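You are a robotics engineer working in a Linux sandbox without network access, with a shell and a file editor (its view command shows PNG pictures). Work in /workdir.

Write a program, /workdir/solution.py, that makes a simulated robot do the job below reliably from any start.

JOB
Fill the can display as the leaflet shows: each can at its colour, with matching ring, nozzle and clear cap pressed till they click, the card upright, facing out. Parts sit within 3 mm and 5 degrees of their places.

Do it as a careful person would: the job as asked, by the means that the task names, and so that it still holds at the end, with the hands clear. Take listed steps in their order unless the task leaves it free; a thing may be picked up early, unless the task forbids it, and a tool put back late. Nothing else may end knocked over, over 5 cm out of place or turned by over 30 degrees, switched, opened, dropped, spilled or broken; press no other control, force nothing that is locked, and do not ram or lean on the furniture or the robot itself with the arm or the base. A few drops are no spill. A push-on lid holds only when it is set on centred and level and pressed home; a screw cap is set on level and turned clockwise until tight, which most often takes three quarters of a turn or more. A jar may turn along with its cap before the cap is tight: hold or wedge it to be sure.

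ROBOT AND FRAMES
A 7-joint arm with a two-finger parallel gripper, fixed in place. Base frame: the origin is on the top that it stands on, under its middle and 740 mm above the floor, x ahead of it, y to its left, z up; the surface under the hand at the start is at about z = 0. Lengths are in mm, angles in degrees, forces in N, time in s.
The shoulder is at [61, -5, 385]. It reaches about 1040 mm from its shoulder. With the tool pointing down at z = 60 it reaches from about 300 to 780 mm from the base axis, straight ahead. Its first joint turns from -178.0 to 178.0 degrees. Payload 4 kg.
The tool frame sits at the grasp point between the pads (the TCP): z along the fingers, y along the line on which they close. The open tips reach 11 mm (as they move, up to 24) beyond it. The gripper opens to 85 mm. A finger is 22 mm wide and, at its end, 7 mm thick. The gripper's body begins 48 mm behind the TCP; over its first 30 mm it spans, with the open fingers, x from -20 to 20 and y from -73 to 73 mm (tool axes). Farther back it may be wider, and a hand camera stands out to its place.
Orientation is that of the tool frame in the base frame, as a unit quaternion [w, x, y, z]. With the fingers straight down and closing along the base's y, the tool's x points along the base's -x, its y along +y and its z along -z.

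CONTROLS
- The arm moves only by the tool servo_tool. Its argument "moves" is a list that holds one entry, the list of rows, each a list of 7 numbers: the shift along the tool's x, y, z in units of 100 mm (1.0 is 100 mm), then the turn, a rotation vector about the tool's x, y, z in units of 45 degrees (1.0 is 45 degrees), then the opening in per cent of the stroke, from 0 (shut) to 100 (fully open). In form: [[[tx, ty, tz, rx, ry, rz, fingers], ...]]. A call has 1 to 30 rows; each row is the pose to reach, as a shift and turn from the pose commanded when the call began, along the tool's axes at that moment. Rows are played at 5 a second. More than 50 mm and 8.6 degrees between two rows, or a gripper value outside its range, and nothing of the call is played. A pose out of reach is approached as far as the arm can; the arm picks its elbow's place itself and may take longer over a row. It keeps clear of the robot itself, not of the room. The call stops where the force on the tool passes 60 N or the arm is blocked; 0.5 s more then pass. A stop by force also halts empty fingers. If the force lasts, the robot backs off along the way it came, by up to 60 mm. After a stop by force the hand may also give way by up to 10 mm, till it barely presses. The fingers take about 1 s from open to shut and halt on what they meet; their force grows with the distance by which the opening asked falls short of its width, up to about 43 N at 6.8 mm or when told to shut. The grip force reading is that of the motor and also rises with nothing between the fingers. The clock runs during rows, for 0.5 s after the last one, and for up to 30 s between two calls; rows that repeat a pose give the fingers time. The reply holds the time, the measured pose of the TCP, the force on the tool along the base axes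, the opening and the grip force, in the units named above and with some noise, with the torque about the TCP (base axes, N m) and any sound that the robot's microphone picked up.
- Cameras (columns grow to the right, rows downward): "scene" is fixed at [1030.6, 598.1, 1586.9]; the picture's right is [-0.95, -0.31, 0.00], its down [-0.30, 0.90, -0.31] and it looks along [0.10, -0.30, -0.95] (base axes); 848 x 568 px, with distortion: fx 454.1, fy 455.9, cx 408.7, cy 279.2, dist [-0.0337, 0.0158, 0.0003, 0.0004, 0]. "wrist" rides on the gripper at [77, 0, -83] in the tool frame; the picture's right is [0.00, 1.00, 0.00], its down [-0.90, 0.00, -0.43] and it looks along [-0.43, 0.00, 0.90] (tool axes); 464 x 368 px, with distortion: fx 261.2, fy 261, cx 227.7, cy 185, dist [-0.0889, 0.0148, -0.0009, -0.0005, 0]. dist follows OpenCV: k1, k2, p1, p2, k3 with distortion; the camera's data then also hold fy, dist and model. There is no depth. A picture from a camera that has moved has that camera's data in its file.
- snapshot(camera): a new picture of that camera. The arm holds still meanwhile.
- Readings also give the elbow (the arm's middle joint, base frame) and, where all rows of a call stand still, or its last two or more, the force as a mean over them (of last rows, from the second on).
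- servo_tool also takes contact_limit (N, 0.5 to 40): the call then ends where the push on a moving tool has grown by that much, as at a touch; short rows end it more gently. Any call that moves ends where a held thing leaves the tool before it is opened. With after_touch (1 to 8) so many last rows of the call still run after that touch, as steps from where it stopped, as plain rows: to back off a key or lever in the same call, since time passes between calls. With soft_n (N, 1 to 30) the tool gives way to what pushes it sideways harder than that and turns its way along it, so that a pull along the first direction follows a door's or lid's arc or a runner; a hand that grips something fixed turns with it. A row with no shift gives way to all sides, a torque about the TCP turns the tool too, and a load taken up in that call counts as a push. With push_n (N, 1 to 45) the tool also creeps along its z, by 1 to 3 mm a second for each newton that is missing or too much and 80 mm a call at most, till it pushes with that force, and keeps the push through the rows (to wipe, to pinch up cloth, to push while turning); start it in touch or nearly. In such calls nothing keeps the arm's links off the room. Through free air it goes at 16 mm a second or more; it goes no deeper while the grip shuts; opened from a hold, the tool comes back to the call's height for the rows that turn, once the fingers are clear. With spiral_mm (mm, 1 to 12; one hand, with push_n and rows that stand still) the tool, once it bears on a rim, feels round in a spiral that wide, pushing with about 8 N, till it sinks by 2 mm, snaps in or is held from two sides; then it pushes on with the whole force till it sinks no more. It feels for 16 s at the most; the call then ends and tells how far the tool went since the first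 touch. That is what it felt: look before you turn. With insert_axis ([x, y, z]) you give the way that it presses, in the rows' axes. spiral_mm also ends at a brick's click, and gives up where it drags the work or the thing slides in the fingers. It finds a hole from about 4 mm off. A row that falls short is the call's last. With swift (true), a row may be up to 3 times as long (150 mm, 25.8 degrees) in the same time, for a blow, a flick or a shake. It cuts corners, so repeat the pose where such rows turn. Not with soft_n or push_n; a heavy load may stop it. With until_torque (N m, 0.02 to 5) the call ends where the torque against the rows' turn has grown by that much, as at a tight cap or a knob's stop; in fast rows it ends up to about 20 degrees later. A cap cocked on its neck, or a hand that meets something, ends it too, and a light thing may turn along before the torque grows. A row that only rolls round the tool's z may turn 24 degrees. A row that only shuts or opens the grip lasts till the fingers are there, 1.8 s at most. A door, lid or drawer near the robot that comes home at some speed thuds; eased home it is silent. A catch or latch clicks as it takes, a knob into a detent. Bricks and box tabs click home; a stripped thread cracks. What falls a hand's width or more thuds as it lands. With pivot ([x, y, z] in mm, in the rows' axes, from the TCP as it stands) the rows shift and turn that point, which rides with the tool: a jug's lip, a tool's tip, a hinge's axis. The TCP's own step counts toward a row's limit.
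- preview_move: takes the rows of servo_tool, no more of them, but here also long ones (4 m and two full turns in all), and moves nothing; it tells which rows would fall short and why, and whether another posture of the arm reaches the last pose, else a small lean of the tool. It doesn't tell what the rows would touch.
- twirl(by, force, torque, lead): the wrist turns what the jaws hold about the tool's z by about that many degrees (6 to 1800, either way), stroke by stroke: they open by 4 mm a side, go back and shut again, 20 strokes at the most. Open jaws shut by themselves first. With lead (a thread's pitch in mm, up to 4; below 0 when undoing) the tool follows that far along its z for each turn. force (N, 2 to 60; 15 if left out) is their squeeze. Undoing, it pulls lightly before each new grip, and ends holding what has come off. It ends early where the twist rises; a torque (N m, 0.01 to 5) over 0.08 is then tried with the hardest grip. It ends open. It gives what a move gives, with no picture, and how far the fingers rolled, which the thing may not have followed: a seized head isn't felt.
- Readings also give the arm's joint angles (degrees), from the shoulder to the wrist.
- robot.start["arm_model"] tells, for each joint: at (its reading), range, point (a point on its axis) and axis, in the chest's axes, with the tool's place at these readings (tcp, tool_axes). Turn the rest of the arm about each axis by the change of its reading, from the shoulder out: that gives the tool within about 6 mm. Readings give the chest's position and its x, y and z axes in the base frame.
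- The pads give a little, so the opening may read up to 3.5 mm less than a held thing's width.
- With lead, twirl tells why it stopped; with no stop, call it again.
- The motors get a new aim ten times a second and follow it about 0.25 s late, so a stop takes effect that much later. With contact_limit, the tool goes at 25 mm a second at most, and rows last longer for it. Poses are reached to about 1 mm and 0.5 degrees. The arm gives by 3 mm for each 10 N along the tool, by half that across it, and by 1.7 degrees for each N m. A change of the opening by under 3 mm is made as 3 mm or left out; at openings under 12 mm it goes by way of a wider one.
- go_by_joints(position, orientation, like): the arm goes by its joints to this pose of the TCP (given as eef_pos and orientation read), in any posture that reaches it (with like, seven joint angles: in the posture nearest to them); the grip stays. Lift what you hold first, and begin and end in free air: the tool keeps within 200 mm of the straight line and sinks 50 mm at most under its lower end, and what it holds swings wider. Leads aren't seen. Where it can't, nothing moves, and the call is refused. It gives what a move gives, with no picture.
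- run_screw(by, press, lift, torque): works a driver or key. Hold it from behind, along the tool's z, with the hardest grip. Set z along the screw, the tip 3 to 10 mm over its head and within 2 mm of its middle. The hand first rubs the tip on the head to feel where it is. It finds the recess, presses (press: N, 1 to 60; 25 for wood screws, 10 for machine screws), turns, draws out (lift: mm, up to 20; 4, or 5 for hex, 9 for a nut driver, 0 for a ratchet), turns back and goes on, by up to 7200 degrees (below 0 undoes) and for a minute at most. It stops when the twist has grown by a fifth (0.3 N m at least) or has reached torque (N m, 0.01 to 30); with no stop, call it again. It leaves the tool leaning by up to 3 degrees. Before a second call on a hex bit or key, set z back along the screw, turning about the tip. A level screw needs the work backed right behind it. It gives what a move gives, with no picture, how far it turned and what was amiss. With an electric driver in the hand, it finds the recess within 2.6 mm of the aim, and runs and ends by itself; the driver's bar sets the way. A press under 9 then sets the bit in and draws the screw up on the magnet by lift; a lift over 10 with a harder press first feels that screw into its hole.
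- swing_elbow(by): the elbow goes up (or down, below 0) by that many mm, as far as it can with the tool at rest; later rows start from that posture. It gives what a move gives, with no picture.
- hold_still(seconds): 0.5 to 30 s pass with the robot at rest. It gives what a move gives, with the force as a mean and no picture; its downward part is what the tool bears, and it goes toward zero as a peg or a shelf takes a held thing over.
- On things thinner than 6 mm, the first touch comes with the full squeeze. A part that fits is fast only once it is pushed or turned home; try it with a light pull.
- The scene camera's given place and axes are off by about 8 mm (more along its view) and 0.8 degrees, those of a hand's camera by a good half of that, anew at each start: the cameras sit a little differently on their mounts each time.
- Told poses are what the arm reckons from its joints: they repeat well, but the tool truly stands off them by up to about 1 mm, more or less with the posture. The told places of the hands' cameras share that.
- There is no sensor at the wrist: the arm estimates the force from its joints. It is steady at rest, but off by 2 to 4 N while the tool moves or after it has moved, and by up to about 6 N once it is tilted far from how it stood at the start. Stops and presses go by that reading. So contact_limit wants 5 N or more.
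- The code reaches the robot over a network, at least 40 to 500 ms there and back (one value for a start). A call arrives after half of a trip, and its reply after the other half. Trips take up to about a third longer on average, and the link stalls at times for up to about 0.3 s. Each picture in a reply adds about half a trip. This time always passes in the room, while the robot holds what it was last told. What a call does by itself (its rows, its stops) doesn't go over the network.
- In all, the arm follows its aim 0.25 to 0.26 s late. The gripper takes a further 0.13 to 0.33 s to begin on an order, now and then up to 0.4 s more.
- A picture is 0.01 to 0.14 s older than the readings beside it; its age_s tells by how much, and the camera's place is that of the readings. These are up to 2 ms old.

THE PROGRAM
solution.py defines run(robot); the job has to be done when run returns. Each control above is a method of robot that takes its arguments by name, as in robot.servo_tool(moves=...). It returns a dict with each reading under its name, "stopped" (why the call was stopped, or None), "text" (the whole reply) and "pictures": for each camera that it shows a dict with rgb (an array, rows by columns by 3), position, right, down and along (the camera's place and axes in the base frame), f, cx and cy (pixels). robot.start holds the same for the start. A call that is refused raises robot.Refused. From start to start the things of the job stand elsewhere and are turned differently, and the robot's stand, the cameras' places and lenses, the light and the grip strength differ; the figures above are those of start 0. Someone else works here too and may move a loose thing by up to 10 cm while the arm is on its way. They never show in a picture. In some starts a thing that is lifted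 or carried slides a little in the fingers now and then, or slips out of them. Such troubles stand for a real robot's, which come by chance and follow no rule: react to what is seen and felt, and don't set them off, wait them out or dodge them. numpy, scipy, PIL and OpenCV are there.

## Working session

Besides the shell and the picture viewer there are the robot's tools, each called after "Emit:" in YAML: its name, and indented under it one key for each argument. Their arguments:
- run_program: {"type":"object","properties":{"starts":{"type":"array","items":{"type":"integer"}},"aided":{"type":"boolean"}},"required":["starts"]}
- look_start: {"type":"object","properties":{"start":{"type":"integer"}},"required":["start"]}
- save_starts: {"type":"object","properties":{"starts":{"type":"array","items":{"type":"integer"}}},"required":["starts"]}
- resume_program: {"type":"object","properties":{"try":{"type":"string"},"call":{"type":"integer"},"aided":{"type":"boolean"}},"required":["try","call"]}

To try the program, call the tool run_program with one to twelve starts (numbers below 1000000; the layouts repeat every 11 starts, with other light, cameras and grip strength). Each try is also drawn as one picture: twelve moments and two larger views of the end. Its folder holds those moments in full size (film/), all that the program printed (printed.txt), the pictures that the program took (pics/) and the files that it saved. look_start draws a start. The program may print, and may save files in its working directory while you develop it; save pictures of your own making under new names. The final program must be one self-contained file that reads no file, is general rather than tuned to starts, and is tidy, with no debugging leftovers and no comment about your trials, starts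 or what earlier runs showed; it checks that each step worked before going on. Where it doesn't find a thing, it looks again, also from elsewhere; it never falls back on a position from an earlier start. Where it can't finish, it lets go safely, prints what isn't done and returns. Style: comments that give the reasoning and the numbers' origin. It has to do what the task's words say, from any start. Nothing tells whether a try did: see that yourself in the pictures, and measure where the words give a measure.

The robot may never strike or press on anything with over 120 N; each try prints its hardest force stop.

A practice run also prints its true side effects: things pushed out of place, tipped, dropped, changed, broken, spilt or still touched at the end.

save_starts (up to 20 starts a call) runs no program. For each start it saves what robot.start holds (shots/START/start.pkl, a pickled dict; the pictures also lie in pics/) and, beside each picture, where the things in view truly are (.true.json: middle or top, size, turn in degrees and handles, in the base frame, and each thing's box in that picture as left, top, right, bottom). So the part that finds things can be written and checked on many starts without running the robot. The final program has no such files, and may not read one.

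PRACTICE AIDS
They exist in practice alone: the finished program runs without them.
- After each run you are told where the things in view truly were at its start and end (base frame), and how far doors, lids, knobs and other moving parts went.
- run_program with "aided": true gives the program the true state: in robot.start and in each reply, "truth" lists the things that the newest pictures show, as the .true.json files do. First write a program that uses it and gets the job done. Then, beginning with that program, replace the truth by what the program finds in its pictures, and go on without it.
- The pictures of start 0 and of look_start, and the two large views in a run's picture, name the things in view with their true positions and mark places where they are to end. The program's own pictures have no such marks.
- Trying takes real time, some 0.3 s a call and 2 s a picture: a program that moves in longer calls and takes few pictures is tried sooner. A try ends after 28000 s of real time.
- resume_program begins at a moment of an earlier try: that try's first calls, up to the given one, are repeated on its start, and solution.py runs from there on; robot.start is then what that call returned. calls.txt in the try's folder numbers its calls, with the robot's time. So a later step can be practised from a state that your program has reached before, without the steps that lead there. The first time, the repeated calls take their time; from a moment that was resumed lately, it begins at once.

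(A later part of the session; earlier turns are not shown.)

```bash
cd /workdir/my; cat src/f_arm.py src/g_plan.py
```

```text
# ------------------------------------------------------------------------------------ moving

STROKE = 85
TOUCH = 7           # the force estimate is off by up to 4 N in motion, so a touch must be firmer than that
BERTH = 45          # the room that the arm leaves round things on its way


class Dropped(Trouble):
    """The part is no longer between the fingers."""


class Arm:
    """Moves the robot, clear of all that the scene holds. T is the tool's measured pose and aim the
    commanded one; the load is the part in the fingers, and grip its pose in the tool frame."""

    def __init__(self, robot, scene):
        self.robot, self.scene = robot, scene
        self.load = self.grip = None
        self.asked = 100
        self.clicks = 0
        self.unknown_below = 290        # until they are found, things may reach as high as the leaflet
        self.note(robot.start)

    def note(self, reply, aim=None):
        w, *xyz = reply['orientation']
        self.T = pose(reply['eef_pos'], Rotation.from_quat([*xyz, w]).as_matrix())
        self.aim = self.T if aim is None or reply.get('stopped') else aim
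        self.joints, self.opening = np.array(reply['joint angles']), reply['opening']
        self.force = np.array(reply.get('mean force', reply['force']))
        self.clicks += any(sound in str(reply.get('heard')) for sound in ('snap', 'click'))
        # The pads give by up to 3.5 mm.
        if self.load and self.opening < max(self.load.width - 4, self.load.width * .4):
            part, self.load = self.load, None
            part.last_seen, part.along = self.T[:3, 3] * [1, 1, 0], (self.T @ self.grip)[:3, 0]
            raise Dropped(f'the {part.name} slipped out of the fingers')
        return reply.get('stopped')

    def look(self):
        view = View(self.scene.camera, self.robot.snapshot(camera='wrist')['pictures']['wrist'], self.opening)
        if self.load:
            held = copy.copy(self.load)
            held.T = view.tool @ self.grip
            view.held = [held]
        return view

    # -- room

    def clearance(self, joints, opening=None, loaded=True, ignore=(), floor=0):
        """The least gap between the arm, in each of these postures, and anything else."""
        balls = hand_balls(self.opening if opening is None else opening)
        if loaded and self.load:
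            balls = np.vstack([balls, np.c_[apply(self.grip, self.load.balls()[:, :3]), self.load.balls()[:, 3]]])
        tools, elbows, wrists = forward(joints)
        forearm = np.stack([wrists + (elbows - wrists) * k for k in (0, .25, .5)], 1)
        centres = np.concatenate([apply(tools, balls[:, :3]), forearm], 1)
        radii = np.r_[balls[:, 3], [52] * 3]
        below = [centres[..., 2] - max(floor, self.unknown_below)] + [b.distance(centres) for b in self.scene.boards]
        gaps = np.min(below, 0) - radii
        # The height of a surface is known far better than the place of a thing.
        gaps = np.minimum(gaps * 8, gaps + 14)
        if self.scene.table is not None:
            gaps = np.minimum(gaps, self.scene.inside_room(centres) - radii)
        low, high = centres.min((0, 1)), centres.max((0, 1))
        for thing in self.scene.known(ignore) + ROBOT:
            if norm(thing.centre - thing.centre.clip(low, high)) < norm(thing.size) + 52 + BERTH:
                gaps = np.minimum(gaps, thing.distance(centres) - radii)
        return gaps.min(1)

    def raised(self, joints):
        """The posture itself and higher ones like it, drawn in where the arm is too short."""
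        T = forward(joints)[0]
        inward = (SHOULDER - T[:3, 3]) * [1, 1, 0]
        result = [joints]
        for rise in (50, 120, 200, 300):
            options = postures(shifted(T, rise * Z + np.outer([0, .08, .16, .25, -.2, -.5], inward)))
            for pair in options:
                change = np.nan_to_num(abs(pair - joints).max(1), nan=np.inf)
                if change.min() < 100:
                    result.append(pair[change.argmin()])
                    break
        return result

    def route(self, goal):
        """The shortest chain of straight joint moves that keeps its berth, less near its two ends."""
        ends = np.array([self.joints, goal])
        end_places, end_gaps = forward(ends)[0][:, :3, 3], self.clearance(ends)
        nodes = self.raised(self.joints), self.raised(goal)
        checked = {}

        def lack(a, b):
            key = a.tobytes(), b.tobytes()
            if key not in checked:
                path = np.linspace(a, b, int(abs(b - a).max() / 2.5) + 2)
                away = norm(forward(path)[0][:, None, :3, 3] - end_places, axis=-1)
                wanted = np.minimum((end_gaps * .8 + away * .2).min(1), BERTH)
                gaps = self.clearance(path)
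                checked[key] = np.inf if gaps.min() < min(5, end_gaps.min() - 2) else (wanted - gaps).max()
            return checked[key]

        # With the upper arm upright and the forearm level, the hand is above everything.
        hubs = ends.copy()
        hubs[:, 1:4] = 5, 0, 85
        chains = [[self.joints] + [a] * (i > 0) + list(hubs[via]) + [b] * (j > 0) + [goal]
                  for (i, a), (j, b) in itertools.product(*map(enumerate, nodes)) for via in ([], [0], [1], [0, 1])]
        chains.sort(key=lambda chain: (abs(np.diff(chain, axis=0)).max(1) + 25).sum())
        best, least = None, np.inf
        for chain in chains:
            worst = max(lack(a, b) for a, b in zip(chain, chain[1:]))
            if worst < least:
                best, least = chain, worst
            if least <= 0:
                break
        if best is None:
            raise Trouble('no clear way for the arm')
        return best

    # -- moves

    def travel(self, goal):
        """Go to a posture, round whatever is in the way."""
        chain = self.route(goal)
        for a, b in zip(chain, chain[1:]):
            # go_by_joints leaves the straight joint move where its arc is too wide, so swings go in pieces.
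            for joints in np.linspace(a, b, int((abs(b - a) / [65, 50, 90, 60, 170, 90, 340]).max()) + 2)[1:]:
                T = forward(joints)[0]
                *xyz, w = Rotation.from_matrix(T[:3, :3]).as_quat().tolist()
                try:
                    stopped = self.note(self.robot.go_by_joints(
                        position=T[:3, 3].tolist(), orientation=[w, *xyz], like=joints.tolist()), T)
                except self.robot.Refused:
                    stopped = self.follow(forward(np.linspace(self.joints, joints, 6)[1:])[0])
                if norm(self.force) > 20 or 'force' in str(stopped) or 'blocked' in str(stopped):
                    raise Halt('the arm ran into something')
                if stopped or norm(self.T[:3, 3] - T[:3, 3]) > 25:
                    raise Trouble(f'the arm did not get through ({stopped})')

    def play(self, poses, **options):
        rows = [[*(inv(self.aim) @ T)[:3, 3] / 100, *turn_between(self.aim, T) / 45, self.asked] for T in poses]
        return self.note(self.robot.servo_tool(moves=[np.array(rows).tolist()], **options), poses[-1])

    def follow(self, corners, step=40, rest=1, **options):
        """Go along straight lines through poses, and rest there for some rows as the motors catch up."""
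        poses = []
        for a, b in zip([self.aim, *corners], corners):
            shift, turn = b[:3, 3] - a[:3, 3], turn_between(a, b)
            count = int(max(norm(shift) / step, norm(turn) / 7)) + 1
            poses += [pose(a[:3, 3] + shift * k, a[:3, :3] @ spin(turn * k)) for k in np.arange(1, count + 1) / count]
        while len(poses) + rest > 30:
            stopped = self.play(poses[:20], **options)
            if stopped:
                return stopped
            poses = poses[20:]
        return self.play(poses + poses[-1:] * rest, **options)

    def reach(self, T):
        """Go straight to a pose. Each new aim is missed by up to 0.5 mm along each axis, at random,
        so only a larger miss is worth correcting."""
        start, rest = self.aim, self.force
        for _ in range(3):
            stopped = self.follow([T], step=25, rest=2)
            if abs(self.T - T)[:3, 3].max() < 1 and norm(turn_between(self.T, T)) < 1:
                return
            self.aim = self.T
            if stopped or norm(self.force - rest) > TOUCH + 2:
                self.follow([start], step=25)
                raise Trouble('the hand met something on its way')
        if norm((self.T - T)[:3, 3]) > 4:
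            raise Trouble('the hand fell short of its place')

    def rise(self, by):
        self.follow([shifted(self.aim, by * Z)], step=25)

    def feel(self, T):
        """Move slowly to a pose, and tell whether something was touched on the way."""
        start = self.aim
        touched = bool(self.follow([T], step=4, rest=2, contact_limit=TOUCH))
        if touched:
            # The aim stays on the line, as far along as the tool got.
            way = (T - start)[:3, 3]
            self.aim = pose(start[:3, 3] + way * (way @ (self.T - start)[:3, 3]) / (way @ way), T[:3, :3])
        return touched

    def press(self, force):
        """Push straight down till a click or that force, then take the load off. Tell if it clicked."""
        clicks = self.clicks
        self.play([self.aim] * 3)
        start, rest = self.aim, self.force[2]
        while self.clicks == clicks and self.force[2] - rest < force and self.aim[2, 3] > start[2, 3] - 30:
            # The arm gives 1 mm for 1.7 N, and partly sideways, which would drag the light holder along.
            sideways = (.7 * (start - self.T)[:2, 3]).clip(-1, 1)
            if self.play([shifted(self.aim, [*sideways, -2.5])] * 3):
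                break
        self.play([shifted(start, (self.T - start)[2, 3] * Z)] * 3)
        return self.clicks > clicks

    def fingers(self, opening):
        self.asked = min(100 * opening / STROKE, 100)
        self.play([self.aim] * 2)

    def take(self, part):
        """Shut the fingers on a part where the scene has it."""
        self.fingers(0)
        if not max(part.width - 4, part.width * .4) < self.opening < part.width + 3:
            self.fingers(part.width + 2 * PLAY)
            raise Trouble(f'the fingers did not close on the {part.name}')
        self.load, self.grip = part, squared(inv(self.T) @ part.T, part)
        part.T, part.sunk = None, 0

    def release(self, play=6):
        part, self.load = self.load, None
        part.T = self.T @ self.grip
        self.fingers(part.width + 2 * play)


def squared(grip, part):
    """A part's pose in the tool frame, as flat pads leave it: in the middle and square to them."""
    pitch = np.degrees(np.arctan2(grip[0, 2], grip[2, 2]))
    facing = 180 * (not part.round and grip[1, 1] < 0)
    return pose(grip[:3, 3] * [1, 0, 1], about(Y, pitch) @ about(Z, facing))


# ------------------------------------------------------------------------- choosing hand poses

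PLAY = 8            # between each open finger and a part: several times the error of a fit
RUN_UP = 78         # a flat card is turned this far from a board, which its corners then miss by 14 mm


def crowding(gap):
    """The cost of passing a thing by this gap."""
    return np.where(gap > 2.5, 3 * np.maximum(1 - gap / 20, 0) ** 2, np.inf)


def firmness(part, grip):
    """How much of the part's wall the pads (22 by 37 mm) bear on, as a share of what is needed."""
    x, _, z = np.moveaxis(apply(grip, np.outer(np.linspace(*part.wall, 60), Z)), -1, 0)
    tip = fingertip(part.width)
    borne = (part.wall[1] - part.wall[0]) * ((abs(x) < 10.5) & (z < tip) & (z > tip - 37)).mean(-1)
    return np.minimum(borne / part.bearing, 1)


def grips(part):
    """The ways to hold a part, as its poses in the tool frame, and what each costs. The hand may
    lean about the line of closing, and the pads may bear nearer their tips or corners."""
    hold, lean, depth, side = grid(part.holds, np.arange(-180, 180, 10), [-1, .5, 2, 4, 6.5, 10, 15], [0, -3, 3, -6, 6])
    axes = downward(0, lean)
    offset = np.stack([side, 0 * side, depth - fingertip(part.width)], -1)
    held = inv(pose(np.outer(hold, Z) + (axes @ offset[..., None])[..., 0], axes))
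    firm, body = firmness(part, held), hand_balls(part.width)[-15:]
    fits = (firm > .35) & ((part.distance(body[:, :3], held) - body[:, 3]).min(1) > 5)
    held, cost = held[fits], (3 * (1 - firm) + .03 * abs(side) + .3 * (hold != part.holds[0]))[fits]
    if part.round:
        return held, cost
    return np.vstack([held, held @ pose(axes=about(Z, 180))]), np.tile(cost, 2)


def upright_grip(card, grip):
    """The card held by the middle of its upper edge, facing the same way as in this grip."""
    tool = pose((card.height + fingertip(card.width) - 10) * Z, downward(180 * (grip[1, 1] < 0)))
    return inv(tool)


class Planner:
    """Chooses where the hand should stand to look at, take or put a thing."""

    def __init__(self, arm):
        self.arm, self.scene = arm, arm.scene
        # Where a part may be brought, each with the cost of the further handling that it leaves.
        self.goals = [(self.seat_poses, 0), (self.standing_poses, 4), (self.lying_poses, 12)]

    def vantage(self, place, distance, earlier, subject, side):
        """A posture from which the camera sees a place: from another side than in the earlier views, or
        from the side asked for."""
        heading, pitch, scale = grid(HEADINGS, [12, 25, 38, 50], [1, 1.25, 1.6])
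        axes = downward(heading, pitch - 18)
        # The place is to show a little above the picture's middle, clear of the fingers.
        sight = axes @ about(-Y, 18) @ Z
        eyes = place - sight * (distance * scale)[:, None]
        joints, cost = easiest(pose(eyes - axes @ CAMERA[:3, 3], axes))
        cost = cost / 2 + 2 * (scale - 1) + abs(pitch - 30) / 40 + abs(joints - self.arm.joints).max(1) / 120
        cost += 8 * sight @ side
        for view in earlier:
            other = (place - view.T[:3, 3]) / norm(place - view.T[:3, 3])
            cost += 4 * np.maximum(1 - norm(sight - other, axis=1) / .7, 0)
        if len(subject) == 1:
            cost += [3 * (not subject[0].shows_from(eye)) for eye in eyes]
        rays = place + (eyes - place)[:, None] * np.linspace(.1, 1, 19)[:, None]
        for thing in self.scene.known(subject):
            cost += .3 * np.clip(12 - thing.distance(rays).min(1), 0, 15)
        usable = np.flatnonzero(np.isfinite(cost))
        if len(usable):
            cost[usable] += crowding((self.arm.clearance(joints[usable]) - 20) / 2)
        if not np.isfinite(cost).any():
            raise Trouble('no place to look from')
        return joints[np.nanargmin(cost)]

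    def rough_costs(self, part, T, tools):
        """What hand poses at a part in pose T cost by their lean and by the arm's posture alone. The
        fingertips' corners must stay above the part's lowest point."""
        lean, sideways = angle_from_up(-tools[..., :3, 2]), abs(tools[..., 2, 1])
        corners = tools[..., 2, 3] + fingertip(part.width) * tools[..., 2, 2] - 10 * abs(tools[..., 2, 0])
        cost = np.full(lean.shape, np.inf)
        usable = (lean < 66) & (sideways < .4) & (corners > apply(T, part.skin())[:, 2].min())
        if usable.any():
            cost[usable] = easiest(tools[usable])[1] + (lean[usable] / 40) ** 2 + 3 * sideways[usable]
        return cost

    def path_costs(self, paths, opening, **surroundings):
        """What each of these series of hand poses costs in strain and crowding, and its postures."""
        both = postures(paths)
        strains = strain(both).max(1)
        joints = both[np.arange(len(both)), :, strains.argmin(1)]
        cost = strains.min(1) / 2 + abs(np.diff(joints, axis=1)).max((1, 2)) / 60
        usable = np.isfinite(cost)
        cost[~usable] = np.inf
        if usable.any():
            gaps = self.arm.clearance(joints[usable].reshape(-1, 7), opening, False, **surroundings)
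            cost[usable] += crowding(gaps.reshape(usable.sum(), -1).min(1))
        return cost, joints

    def best_pose(self, part, tools, rough, rise, play, **surroundings):
        """Of these hand poses at a part, the cheapest that can also be come to from straight above."""
        tools, rough = tools[np.argsort(rough)[:48]], np.sort(rough)[:48]
        column = shifted(tools[:, None], np.outer([0, 12, 30, rise / 2, rise], Z))
        cost, joints = self.path_costs(column, part.width + 2 * play, **surroundings)
        cost += rough
        usable = np.flatnonzero(np.isfinite(cost))
        if not len(usable):
            return np.inf, None, None
        cost[usable] += crowding(self.arm.clearance(joints[usable, 0], part.width, False, **surroundings)) / 2
        return cost.min(), tools[cost.argmin()], joints[cost.argmin(), -1]

    def surroundings(self, part, T):
        """What counts as being in the way of the hand at a part in pose T. On a can the fingers come
        close to what is under the part, and need only stay above the part's underside."""
        under = [p for p in self.scene.parts if p.seated and norm((p.centre - T[:3, 3])[:2]) < 25 and T[2, 3] > 90]
        return dict(ignore=[part] + under, floor=T[2, 3] if under else 0)

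    def take_poses(self, part):
        """The part's frame turned every way that makes no difference, beginning with its y level."""
        if not part.round:
            return part.T[None]
        up = part.T[2, :3]
        return part.T @ pose(axes=about(Z, HEADINGS + np.degrees(np.arctan2(up[1], up[0]))))

    def seat_poses(self, part):
        """The poses in which the part is home. The card may lean out a little in its slot, which takes
        the hand away from the caps."""
        turns = about(Z, HEADINGS) if part.round else about(X, [0, 4])
        return self.scene.home(part) @ pose(part.short * Z, turns)

    def spare_places(self, part, radius):
        """A few free, flat spots within easy reach, well apart, and their bearings from the arm."""
        places = chart_points(0, step=20).reshape(-1, 3)
        places[:, 2] = self.scene.floor(places)
        room = np.min([t.distance(places + 15 * Z) for t in self.scene.known([part]) + ROBOT]
                      + [self.scene.inside_table(places)], 0)
        footprint = cylindrical(radius + 30, np.radians(HEADINGS), 0)
        flat = (self.scene.floor(places[:, None] + footprint) == places[:, 2:]).all(1)
        x, y, _ = (places - SHOULDER).T
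        merit = np.minimum(room, 150) - np.maximum(abs(np.hypot(x, y) - 520) - 80, 0)
        merit -= .03 * norm(places - self.scene.holder.centre, axis=1) + 1000 * (~flat | (room < radius + 25) | (x < 130))
        chosen = []
        while len(chosen) < 3 and merit.max() > -500:
            chosen.append(merit.argmax())
            merit[norm(places - places[chosen[-1]], axis=1) < 130] = -np.inf
        if not chosen:
            raise Trouble(f'there is no free spot for the {part.name}')
        return places[chosen, None], np.degrees(np.arctan2(y, x))[chosen, None]

    def standing_poses(self, part):
        """The card stands in the arm's own plane, where the hand rights itself by the wrist's bend alone."""
        places, bearings = self.spare_places(part, part.size[0] / 2)
        return on_surface(places, bearings + (HEADINGS if part.round else [0, 180])).reshape(-1, 4, 4)

    def lying_poses(self, part):
        """The ways to lay a part down from which it is best stood up."""
        places, bearings = self.spare_places(part, part.height / 2)
        poses = on_surface(places + part.width / 2 * Z, bearings + np.arange(0, 360, 90)).reshape(-1, 4, 4)
        poses, trial, costs = poses @ pose(-part.height / 2 * X, about(Y, 90)), copy.copy(part), []
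        for trial.T in poses:
            costs.append(self.take(trial, self.goals[:2])[0])
        poses = poses[np.argsort(costs)[:np.isfinite(costs).sum().clip(1, 3)]]
        return np.vstack([poses, poses @ pose(axes=about(Z, 180))])

    def put(self, part, goal, poses, grip):
        """Cost, hand pose and posture above it for bringing a part in this grip to one of a goal's poses."""
        tools = poses @ inv(grip)
        cost, tool, above = self.best_pose(part, tools, self.rough_costs(part, poses[0], tools), part.entry + HOVER,
                                           6, **self.surroundings(part, poses[0]))
        if goal == self.seat_poses and part.snaps:
            cost += 15 * max(.85 - firmness(part, grip), 0)         # a push would twist it out of a scant grip
        if goal != self.seat_poses and not part.round and np.isfinite(cost):
            cost += self.put(part, self.seat_poses, self.seat_poses(part), upright_grip(part, grip))[0]
        return cost, tool, above

    def bring(self, part, grip, may_insert):
        """Whether a part in this grip is best brought straight home, the hand pose for putting it,
        and the posture above that."""
        best = np.inf, False, None, None
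        for goal, extra in self.goals[not may_insert:2 + part.round]:
            if extra < best[0]:
                cost, tool, above = self.put(part, goal, goal(part), grip)
                if cost + extra < best[0]:
                    best = cost + extra, goal == self.seat_poses, tool, above
        if best[2] is not None:
            return best[1:]
        # It sits too badly in the fingers for any of these, so it is just lowered till something touches.
        places, bearings = self.spare_places(part, part.height / 2)
        depth = max(apply(grip, part.skin())[:, 2].max(), fingertip(part.width))
        tools = pose(places + depth * Z, downward(bearings + HEADINGS)).reshape(-1, 4, 4)
        joints, cost = easiest(shifted(tools, HOVER * Z))
        return False, tools[cost.argmin()], joints[cost.argmin()]

    def take(self, part, goals=None):
        """The cost, the hand pose at which to take a part, and the posture above it: chosen together
        with the pose for putting it, since the grip is the same for both."""
        held, weakness = grips(part)
        tools = self.take_poses(part) @ inv(held)[:, None]
        rough = self.rough_costs(part, part.T, tools)
        for tool in part.shunned:
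            rough += 3 * (abs(tools[..., :3, :3] - tool[:3, :3]).max((-1, -2)) < .45)
        usable = np.flatnonzero(np.isfinite(rough.min(1)))
        best = np.inf, None, None
        for goal, extra in goals or self.goals[part.needs_standing:2 + part.round]:
            if extra >= best[0] or not len(usable):
                break
            poses = goal(part)
            turned = self.rough_costs(part, poses[0], poses @ inv(held[usable])[:, None]).min(1)
            bounds = extra + weakness[usable] + rough[usable].min(1) + turned
            for bound, i in sorted(zip(bounds, usable))[:100]:
                if bound >= best[0]:
                    break
                rise = max(part.top - tools[i, rough[i].argmin(), 2, 3] + 45, 50)
                cost, tool, joints = self.best_pose(part, tools[i], rough[i], rise,
                                                    PLAY, **self.surroundings(part, part.T))
                cost += extra + weakness[i]
                if cost < best[0]:
                    cost += self.put(part, goal, poses, held[i])[0]
                if cost < best[0]:
                    best = cost, tool, joints
        return best

    def tipping_place(self):
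        """The pose in which the flat card is best laid with its lower edge against the side of a board."""
        scene, card = self.scene, self.scene.card
        sides = np.array([board.T @ pose(axes=about(Z, 90 * i)) @ pose([board.size[i % 2] / 2, along, 2])
                          for board in scene.boards for i in range(4) for along in np.arange(-160, 161, 40)
                          if abs(along) < board.size[1 - i % 2] / 2 - 50])
        places = sides @ pose(axes=about(Y, 90) @ about(Z, -90 * np.sign(card.T[2, 1])))
        # It needs bare table to be turned on, and a way there on which it meets no step and no thing.
        middles = apply(places, RUN_UP * Z[None])
        yard = middles + cylindrical(68, np.radians(HEADINGS), 0)
        way = apply(card.T, card.skin()) + np.multiply.outer(np.linspace(0, 1, 30), middles - card.centre)
        floors = scene.floor(way)
        steps = (np.diff(floors, axis=0) > 0).any(-1) & (floors[:-1].mean(-1) < BOARD_HEIGHT / 2)
        cost = norm(middles[:, 0] - card.centre, axis=1) / 100 + steps.sum(0)
        cost += 20 * ((scene.floor(yard) > 0) | (scene.inside_table(yard) < 10)).any(1)
        for thing in scene.known([card]) + ROBOT:
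            cost += (thing.distance(way.reshape(-1, 3)).reshape(floors.shape).min(-1) < 5).sum(0)
        tools = pose(apply(places, np.outer([RUN_UP + 55, RUN_UP, 0], Z)) + 40 * Z)
        options = [tools @ pose(axes=downward(heading)) for heading in HEADINGS[::3]]
        cost += np.sort([self.path_costs(paths, STROKE, ignore=[card])[0] for paths in options], 0)[-2].clip(0, 30)
        return places[cost.argmin()]
```

```bash
cd /workdir/my; cat src/e_scene.py
```

```text
# ------------------------------------------------------------------------------ what is where

BOARD_HEIGHT = 8


def turned_over(T, part):
    return T @ pose(2 * part.pivot * Z, about(Y, 180))


class Scene:
    """The things of the job and their surroundings. A thing whose T is None is lost, or in the hand."""

    def __init__(self):
        self.camera = Camera()
        self.table, self.boards = None, []
        self.leaflet, self.holder, self.card = Leaflet('leaflet'), Holder('holder'), Card('card')
        self.parts = [Can('can', c) for c in COLOURS] + [Ring('ring', c) for c in COLOURS]
        self.parts += [Nozzle('nozzle') for _ in COLOURS] + [Cap('cap') for _ in COLOURS] + [self.card]

    def known(self, but=()):
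        return [t for t in (self.leaflet, self.holder, *self.parts) if t.T is not None and t not in but]

    def stack(self, pocket):
        return [p for p in self.parts if p.seated and p.pocket == pocket]

    def display(self):
        return [self.holder] + [p for p in self.parts if p.seated]

    def home(self, part):
        """Where a part belongs: in the holder, or on its can as that really stands in its pocket."""
        T = self.holder.T @ part.seat
        for can in self.stack(part.pocket)[:1]:
            T[:2, 3] = can.T[:2, 3]
        return T

    def inside_table(self, places):
        return (self.table.size[:2] / 2 - abs((places - self.table.centre) @ self.table.T[:3, :2])).min(-1)

    def inside_room(self, places):
        """How far places are from the furniture. A poster stand overhangs the table's left end by up to
        30 mm and a wire rack stands 130 mm off its right end; in front is an aisle, behind it a narrow one."""
        axes = self.table.T[:3, :2] * np.sign(self.table.T[[1, 0], [0, 1]])
        left, ahead = np.moveaxis((places - self.table.centre) @ axes, -1, 0)
        length, width = self.table.size[:2] / 2
        return np.min([length - 30 - left, length + 90 + left, width + 400 - ahead, width + 200 + ahead], 0)

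    def floor(self, places):
        """The height of the table or board under places."""
        height = np.zeros(places.shape[:-1])
        for board in self.boards:
            height[board.distance(places * [1, 1, 0] + 4 * Z) < 0] = BOARD_HEIGHT
        return height

    # -- laying outlines over pictures

    def masks(self, thing, views):
        """For each view, the pixels in which nothing hides the thing. All views look down, so only what
        is higher than the thing, or about as high and nearer, can do that, and only near the line of sight."""
        others, masks = [(t, t.top) for t in self.known([thing])], []
        centre, top = thing.centre, thing.top
        for view in views:
            eye = view.T[:3, 3]
            cover = [t for t, height in others
                     if height > (centre[2] if norm((t.centre - eye)[:2]) < norm((centre - eye)[:2]) - 20 else top + 2)
                     and t.distance(np.linspace(centre, eye, 30)).min() < norm(thing.size) / 2 + 25]
            cover += [held for held in view.held if held is not thing]
            masks.append(view.unhidden(cover, not view.between_pads(thing)))
        return masks

    def scorer(self, things, views):
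        """A function that scores poses of the first thing, the others riding with it, at a blur in mm."""
        looks = [(view, thing, mask, inv(things[0].T) @ thing.T)
                 for thing in things for view, mask in zip(views, self.masks(thing, views))
                 if sample(mask, view.pixels(apply(thing.T, thing.skin() * 1.2))).any()]

        def score(poses, mm):
            return sum((view.match(thing.outline, inv(view.T) @ poses @ relative, view.blur_for(thing, mm), mask, mm < 2)
                        for view, thing, mask, relative in looks), np.zeros(len(poses)))
        return score

    def fit(self, things, views, spread, axes=np.eye(3), doubt=None):
        """Move things, as one body, to where the views show them, and return the score. Spread tells how
        far they may be off along and about the axes; doubt, where given, what is likely."""
        start, middle, score = things[0].T, things[0].centre, self.scorer(things, views)
        spread = np.array(spread, float) + 1e-6
        doubt = 2 * spread if doubt is None else np.array(doubt, float) + 1e-6

        def poses(x):
            return pose(middle + x[..., :3] @ axes.T, spin(x[..., 3:] @ axes.T)) @ shifted(start, -middle)

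        def cost(x):
            # One standard deviation costs as much as a quarter of a pixel's miss on a small part.
            return (3 * np.log1p((x / doubt) ** 2) + 300 * np.maximum(abs(x) / spread - 5, 0)).sum(1)

        x, reach = np.zeros(6), spread[:3].max()
        for share in (1, .4, .15, .05):
            x = climb(lambda x: score(poses(x), reach * share) - cost(x),
                      spread * share, x, 5, 24 * (spread > 1e-3).sum())
            if reach * share < .5:
                break
        move = poses(x) @ inv(start)
        for thing in things:
            thing.T = move @ thing.T
        return score(things[0].T[None], 1.5)[0]

    def presence(self, thing, views, outline=None):
        """The share of a thing's visible outline that has an edge of the right kind, and how much of
        the outline is visible, in whole outlines."""
        found = visible = shares = 0
        for view, mask in zip(views, self.masks(thing, views)):
            pieces = view.trace(outline or thing.marks, (inv(view.T) @ thing.T)[None], BLURS[1], mask)
            strength, length, shows = (np.hstack(p) for p in zip(*pieces))
            # Edges are weaker in the shade, by the square of the light.
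            light = sample(view.soft(BLURS[2]), view.pixels(apply(thing.T, thing.skin()))).mean().clip(.7, 1)
            found += (np.clip(strength / .1 / light ** 2, -1, 1) * length * shows).sum()
            visible += (length * shows).sum()
            shares += (length * shows).sum() / length.sum()
        return found / max(visible, 1), shares

    def painted(self, part, views):
        """From 0 to 1, how well the best view shows a part's own colour on it. Print and glare take up
        much of a label, but a ring and some wood can't pass for a can."""
        shares = []
        for view, mask in zip(views, self.masks(part, views)) if part.colour else ():
            points = apply(part.T, part.paint(apply(inv(part.T), view.T[None, :3, 3]))[0])
            shows = sample(mask, view.pixels(points)) > 0
            if shows.mean() > .4:
                tints = np.array(view.tints(points))[:, shows]
                shares.append((likeness(part.colour, *tints) - likeness('bare', *tints)).mean())
        return np.clip(max(shares, default=1) / .4, 0, 1)

    def gone(self, thing, views):
        """Whether the last of the views that has a clear sight of a thing's place shows it empty."""
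        for view in views[::-1]:
            present, visible = self.presence(thing, [view])
            if visible > .6 and thing.shows_from(view.T[:3, 3]):
                return present < thing.evident / 2
        return False

    def best_start(self, thing, views, starts, mm, count=1):
        thing.T = starts[len(starts) // 2]
        masks = [view.unhidden(self.known([thing])) for view in views]
        scores = sum(view.match(thing.outline, inv(view.T) @ starts, view.blur_for(thing, mm), mask)
                     for view, mask in zip(views, masks))
        return starts[np.argsort(-scores)[:count]]

    def choose(self, thing, views, starts, reach):
        """Fit the thing from each start and keep the best."""
        results = []
        for thing.T in starts:
            score = self.fit([thing], views, thing.leeway(reach))
            # In doubt, standing is the likelier. A nozzle's outline is much the same any way up.
            doubt = .03 * (thing.T[2, 2] < .7)
            if isinstance(thing, Nozzle):
                doubt += np.mean([view.shading_miss(*thing.shading()) for view in views])
            results.append((score - abs(score) * doubt, thing.T))
        score, thing.T = max(results, key=lambda result: result[0])
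        return score

    # -- the surroundings

    def bare_table(self, views):
        """The places, as x and y, that show the table's green."""
        self.camera.learn_tint(views)
        points = chart_points(0, step=6)
        green = cv2.blur(chart(views, 'table', points), (3, 3))
        _, labels, stats, _ = cv2.connectedComponentsWithStats(np.uint8(green > .25))
        large = np.isin(labels, 1 + np.flatnonzero(stats[1:, cv2.CC_STAT_AREA] > 400))
        if not large.any():
            raise Trouble('the table is not in view')
        return np.float32(points[large][:, :2])

    def find_table(self, views):
        """The smallest rectangle round the green, but for stray patches, with its x along its length."""
        points = self.bare_table(views)
        rough = cv2.minAreaRect(points)[2]
        frames = about(Z, rough + np.arange(-10, 10, .25))[:, :2, :2]
        low, high = np.quantile(points @ frames, [.01, .99], axis=1)
        best = (high - low).prod(1).argmin()
        middle, size = frames[best] @ (low + high)[best] / 2, (high - low)[best] * 1.02 + 6
        yaw = np.degrees(np.arctan2(*frames[best, ::-1, 0])) + 90 * (size[0] < size[1])
        self.table = Thing('table', on_surface([*middle, 0], yaw), (max(size), min(size), 0))

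    def sheet_merit(self, poses, views, masks):
        """For poses of the leaflet, from 0 (anywhere else) to 2: how well the views agree on its print, plus
        the share of its outline that has an edge, less twice the share that shows table or wood instead.
        No one of these would do, since the sheet is as dark as the table in shade and as pale as the floor."""
        points, prints, sums = apply(poses, Leaflet.PRINT), [], 0
        for view, mask in zip(views, masks):
            eyes = apply(inv(poses @ Leaflet.SHEET), view.T[None, :3, 3]) - 150 * Y
            in_front = eyes[..., 2] > .25 * norm(eyes, axis=-1)
            pixels, bare = view.pixels(points), likeness('bare', *view.tints(points))
            (edge, length, edge_shows), = view.trace(self.leaflet.outline, inv(view.T) @ poses, BLURS[2], mask)
            shows, length = sample(mask, pixels) * 1., length * edge_shows * in_front
            sums += np.array([[(bare * shows).sum(1), shows.sum(1)],
                              [(np.tanh(edge / .1) * length).sum(1), length.sum(1)]])
            fine, coarse = (sample(view.soft(blur), pixels).mean(-1) + .1 for blur in (BLURS[2], 8))
            prints.append((np.tanh(5 * np.log(fine / coarse)), shows * in_front))
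        shared, total = 0, .05 * len(Leaflet.PRINT)         # a small overlap must not pass for agreement
        for (a, shows_a), (b, shows_b) in itertools.combinations(prints, 2):
            shared += (2 * a * b * shows_a * shows_b).sum(1)
            total += ((a * a + b * b) * shows_a * shows_b).sum(1)
        bare, edged = sums[:, 0] / (sums[:, 1] + 100)
        return shared / total + edged - 2 * bare

    def find_leaflet(self, views):
        """Its lower edge is somewhere on the border of the bare table or boards, with table under its foot.
        Return the merit of the best place."""
        points, masks = chart_points(0, step=6), [view.unhidden(ROBOT) for view in views]
        bare = cv2.GaussianBlur(chart(views, 'bare', points), (0, 0), 2)
        back = -np.stack(np.gradient(bare), -1)
        border = (norm(back, axis=-1) > .04) & (abs(bare - .45) < .15)
        starts = on_surface(points[border], np.degrees(np.arctan2(-back[border, 0], back[border, 1])))
        feet = apply(starts, 90 * Y[None])[:, 0]
        starts = starts[(self.inside_table(feet) > 0) & (ROBOT[0].distance(feet + 80 * Z) > 60)]
        merits, results = self.sheet_merit(starts, views, masks), []
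        for _ in range(6):
            start = starts[merits.argmax()]
            merits[norm(starts[:, :3, 3] - start[:3, 3], axis=1) < 40] = -np.inf
            x = climb(lambda x: self.sheet_merit(start @ on_surface(x * [1, 1, 0], x[:, 2]), views, masks),
                      [25, 10, 6], np.zeros(3), 10, 60)
            results.append(start @ on_surface(x * [1, 1, 0], x[2]))
        merits = self.sheet_merit(np.array(results), views, masks)
        self.leaflet.T = results[merits.argmax()]
        self.report_merit(merits)
        return merits.max()

    def find_holder(self, views):
        """Any two of its coloured patches, at the right distance, give a guess."""
        holder, points, guesses = self.holder, chart_points(30), []
        riders = self.display()[1:]
        hidden_by = self.known([holder] + riders)
        patches = {c: summits(chart(views, c, points, hidden_by), points, 7, .1, 8) for c in COLOURS}
        for first, second in itertools.combinations(COLOURS, 2):
            for a, b in itertools.product(patches[first], patches[second]):
                if abs(norm(b - a) - (POCKET_X[second] - POCKET_X[first])) < 25:
                    guess = on_surface((a + b) / 2, np.degrees(np.arctan2(*(b - a)[1::-1])))
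                    guesses.append(guess @ pose([-(POCKET_X[first] + POCKET_X[second]) / 2, 21, -30]))
        old = holder.T
        if guesses:
            self.choose(holder, views, self.best_start(holder, views, np.array(guesses), 6, 3), 6)
        if not guesses or self.presence(holder, views)[0] < holder.evident:
            holder.T = old
            return False
        for part in riders:
            part.T = holder.T @ inv(old) @ part.T
        return True

    def calibrate(self, views):
        """Find the camera's true seat on the hand, as that with which all views agree on the holder."""
        holder, x = self.holder, np.zeros(9)
        start, masks = holder.T, self.masks(holder, views)
        doubt = np.array([4, 4, 4, .5, .5, .5])             # the stated error of the camera's mount

        def poses(x):
            return pose(x[..., :3], spin(x[..., 3:6])), start @ on_surface(x[..., 6:] * [1, 1, 0], x[..., 8])

        def score(x):
            offset, T = poses(x)
            return sum(view.match(holder.outline, inv(view.told @ offset) @ T, blur, mask, blur < 2)
                       for view, mask in zip(views, masks)) - 6 * ((x[:, :6] / doubt) ** 2).sum(1)

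        for blur, share in zip(BLURS[[3, 2, 1, 0, 0]], (1, .6, .3, .12, .05)):
            x = climb(score, share * np.r_[doubt, 3, 3, 1], x, 10, 200)
        self.camera.offset, holder.T = poses(x)

    def find_boards(self, views):
        points = chart_points(BOARD_HEIGHT)
        wood = (chart(views, 'wood', points, self.known()) > .3) & (self.inside_table(points) > -10)
        wood = cv2.morphologyEx(np.uint8(wood), cv2.MORPH_OPEN, np.ones((3, 3)))
        count, labels, stats, _ = cv2.connectedComponentsWithStats(wood)
        self.boards = []
        for label in 1 + np.flatnonzero(stats[1:, cv2.CC_STAT_AREA] > 1000):
            middle, size, yaw = cv2.minAreaRect(np.float32(points[labels == label][:, :2]))
            self.boards.append(Thing('board', on_surface([*middle, 0], yaw), (*np.add(size, 3), BOARD_HEIGHT)))

    # -- the loose parts

    def rests(self, part, place):
        """The poses in which a part may stand at a place, and those in which it may lie there."""
        foot = place * [1, 1, 0] + self.floor(place[None])[0] * Z
        standing = on_surface(foot, [0] if part.round else np.arange(0, 180, 10))
        lying = on_surface(foot + part.width / 2 * Z, HEADINGS[::2] if part.round else HEADINGS[:12])
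        lying = lying @ pose(part.pivot * Y, about(X, 90))
        return [standing] if isinstance(part, Ring) else [standing, lying]

    def locate(self, part, views, place, within, guess=None):
        """Fit a part in whatever way it rests near a place, and return the score."""
        shifts = np.stack(grid(*[np.linspace(-within, within, 7)] * 2, [0]), -1)
        starts = [self.best_start(part, views, shifted(rests[:, None], shifts).reshape(-1, 4, 4), within / 4)[0]
                  for rests in self.rests(part, place)]
        if isinstance(part, (Can, Cap)):
            starts.append(turned_over(starts[1], part))
        score = self.choose(part, views, starts + [guess] * (guess is not None), max(within / 4, 2))
        if part is self.card:
            self.face_card(views)
        return score

    def right_way_up(self, part, views):
        if sum(part.wrong_way_up(view, apply(inv(part.T), view.T[None, :3, 3])[0]) for view in views) > 0:
            part.T = turned_over(part.T, part)

    def settle(self, part, views):
        """A part that seems to stand or lie nearly flat does so exactly: fit it again that way."""
        tilt = angle_from_up(part.T[:3, 2])
        flat = 90 * round(tilt / 90)
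        if abs(tilt - flat) > (6 if flat != 90 else 3):
            return
        axis = np.cross(Z, part.T[:3, 2] + 1e-9 * X)
        axes = about(axis / norm(axis), flat - tilt) @ part.T[:3, :3]
        lift = (part.width if flat == 90 else part.height) / 2
        floors = np.array([0, BOARD_HEIGHT])
        misses = abs(part.centre[2] - lift - floors)
        best = (misses + 3 * (floors != self.floor(part.centre[None]))).argmin()
        if misses[best] < 5:
            part.T = pose([*part.centre[:2], floors[best] + lift], axes) @ pose(-part.height / 2 * Z)
            self.fit([part], views, [1.5, 1.5, 0, 0, 0, 2 * (flat == 90 or not part.round)])

    def face_card(self, views):
        """Of the four ways in which the card fills its outline, take the one that suits its print. The
        purple face has far less green than the white back, and a white headline across its upper part.
        Where neither shows, the card is taken to point as it did, and not to stand on its head."""
        card, masks = self.card, self.masks(self.card, views)
        bands = np.stack(grid([44, 48, 52, 21, 17, 13], [0], np.linspace(-40, 40, 17))[::-1], -1)

        def merit(T):
            votes = .015 * T[:3, 0] @ card.along + .04 * T[2, 2]
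            for view, mask in zip(views, masks):
                eye = apply(inv(T), view.T[None, :3, 3])[0] - card.pivot * Z
                facing, (red, blue, light) = -eye[1] / norm(eye), view.tints(apply(T, bands))
                purple = np.clip(red + blue - .3, -.15, .15).mean()
                headline = np.log(np.divide(*light.reshape(2, -1).mean(1))) * (facing > .3 and purple > 0)
                if abs(facing) > .15:
                    shows = sample(mask, view.pixels(apply(T, bands))).mean()
                    votes += (purple + headline * (shows > .9)) * shows * facing * 200 / norm(eye)
            return votes

        ways = card.T @ pose(axes=about(Z, [0, 180]))
        card.T = max([*ways, *turned_over(ways, card)], key=merit)

    def find(self, part, views):
        """Search the views for a part, and for its lost twins; tell whether it was found."""
        # The sign that gives each away, the height at which it lies, its size, and how near it is to the part.
        signs = {Can: [(part.colour, 35, 12, 24)], Ring: [(part.colour, 14, 12, 10)], Nozzle: [('white', 18, 4, 6)],
                 Cap: [('clear', 28, 12, 12)], Card: [('white', 71, 3, 15), ('other', 8, 20, 18)]}
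        return any(self.find_by(part, views, *sign) for sign in signs[type(part)])

    def find_by(self, part, views, kind, z, blur, within):
        twins = [p for p in self.parts if p.name == part.name and p.T is None and p is not part]
        part.T, part.sunk, points, found = None, 0, chart_points(z), []
        hidden_by = self.known() + ROBOT
        values = chart(views, kind, points, hidden_by, True) * (self.inside_table(points) > 15)
        if part is self.card and kind == 'white':
            values = streaks(values, 37)
        masks = [view.unhidden(hidden_by) for view in views]
        for place in summits(values, points, blur, .08, 5 + 3 * len(twins)):
            showing = [view for view, mask in zip(views, masks) if sample(mask, view.pixels(place[None]))[0]]
            nearest = sorted(showing, key=lambda view: norm(view.T[:3, 3] - place))[:4]
            if len(nearest) > 1:
                score = self.locate(part, nearest, place, within)
                present, visible = self.presence(part, nearest)
                present *= self.painted(part, nearest)
                mirage = sum(norm(part.centre - missed) < 25 for missed in part.missed_at) > 1
                if present > part.evident and visible > 1.1 and self.inside_table(part.centre) > 20 and not mirage:
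                    found.append((present ** 2 * score, part.T, nearest))
                self.report_candidate(part, place, score, present, visible)
        part.T, waiting = None, [part] + twins
        for _, T, nearest in sorted(found, key=lambda f: -f[0]):
            centre = apply(T, part.height / 2 * Z[None])
            if waiting and all(t.distance(centre)[0] > part.width / 5 for t in self.known() + ROBOT):
                waiting[0].T = T
                self.settle(waiting.pop(0), nearest)
        return part.T is not None

    def find_parts(self, views):
        """Find all parts afresh, each kind before those that it could pass for: a can for a ring, a blue
        ring for a cap, the glare on a cap for a nozzle."""
        for part in self.parts:
            part.T = None
        for kinds in ((Can, Card), (Ring, Cap, Nozzle)):
            for part in {part.name: part for kind in kinds for part in self.parts if isinstance(part, kind)}.values():
                self.find(part, views)
            self.find_boards(views)

    def report_candidate(self, *a):
        pass

    def report_merit(self, *a):
        pass
```

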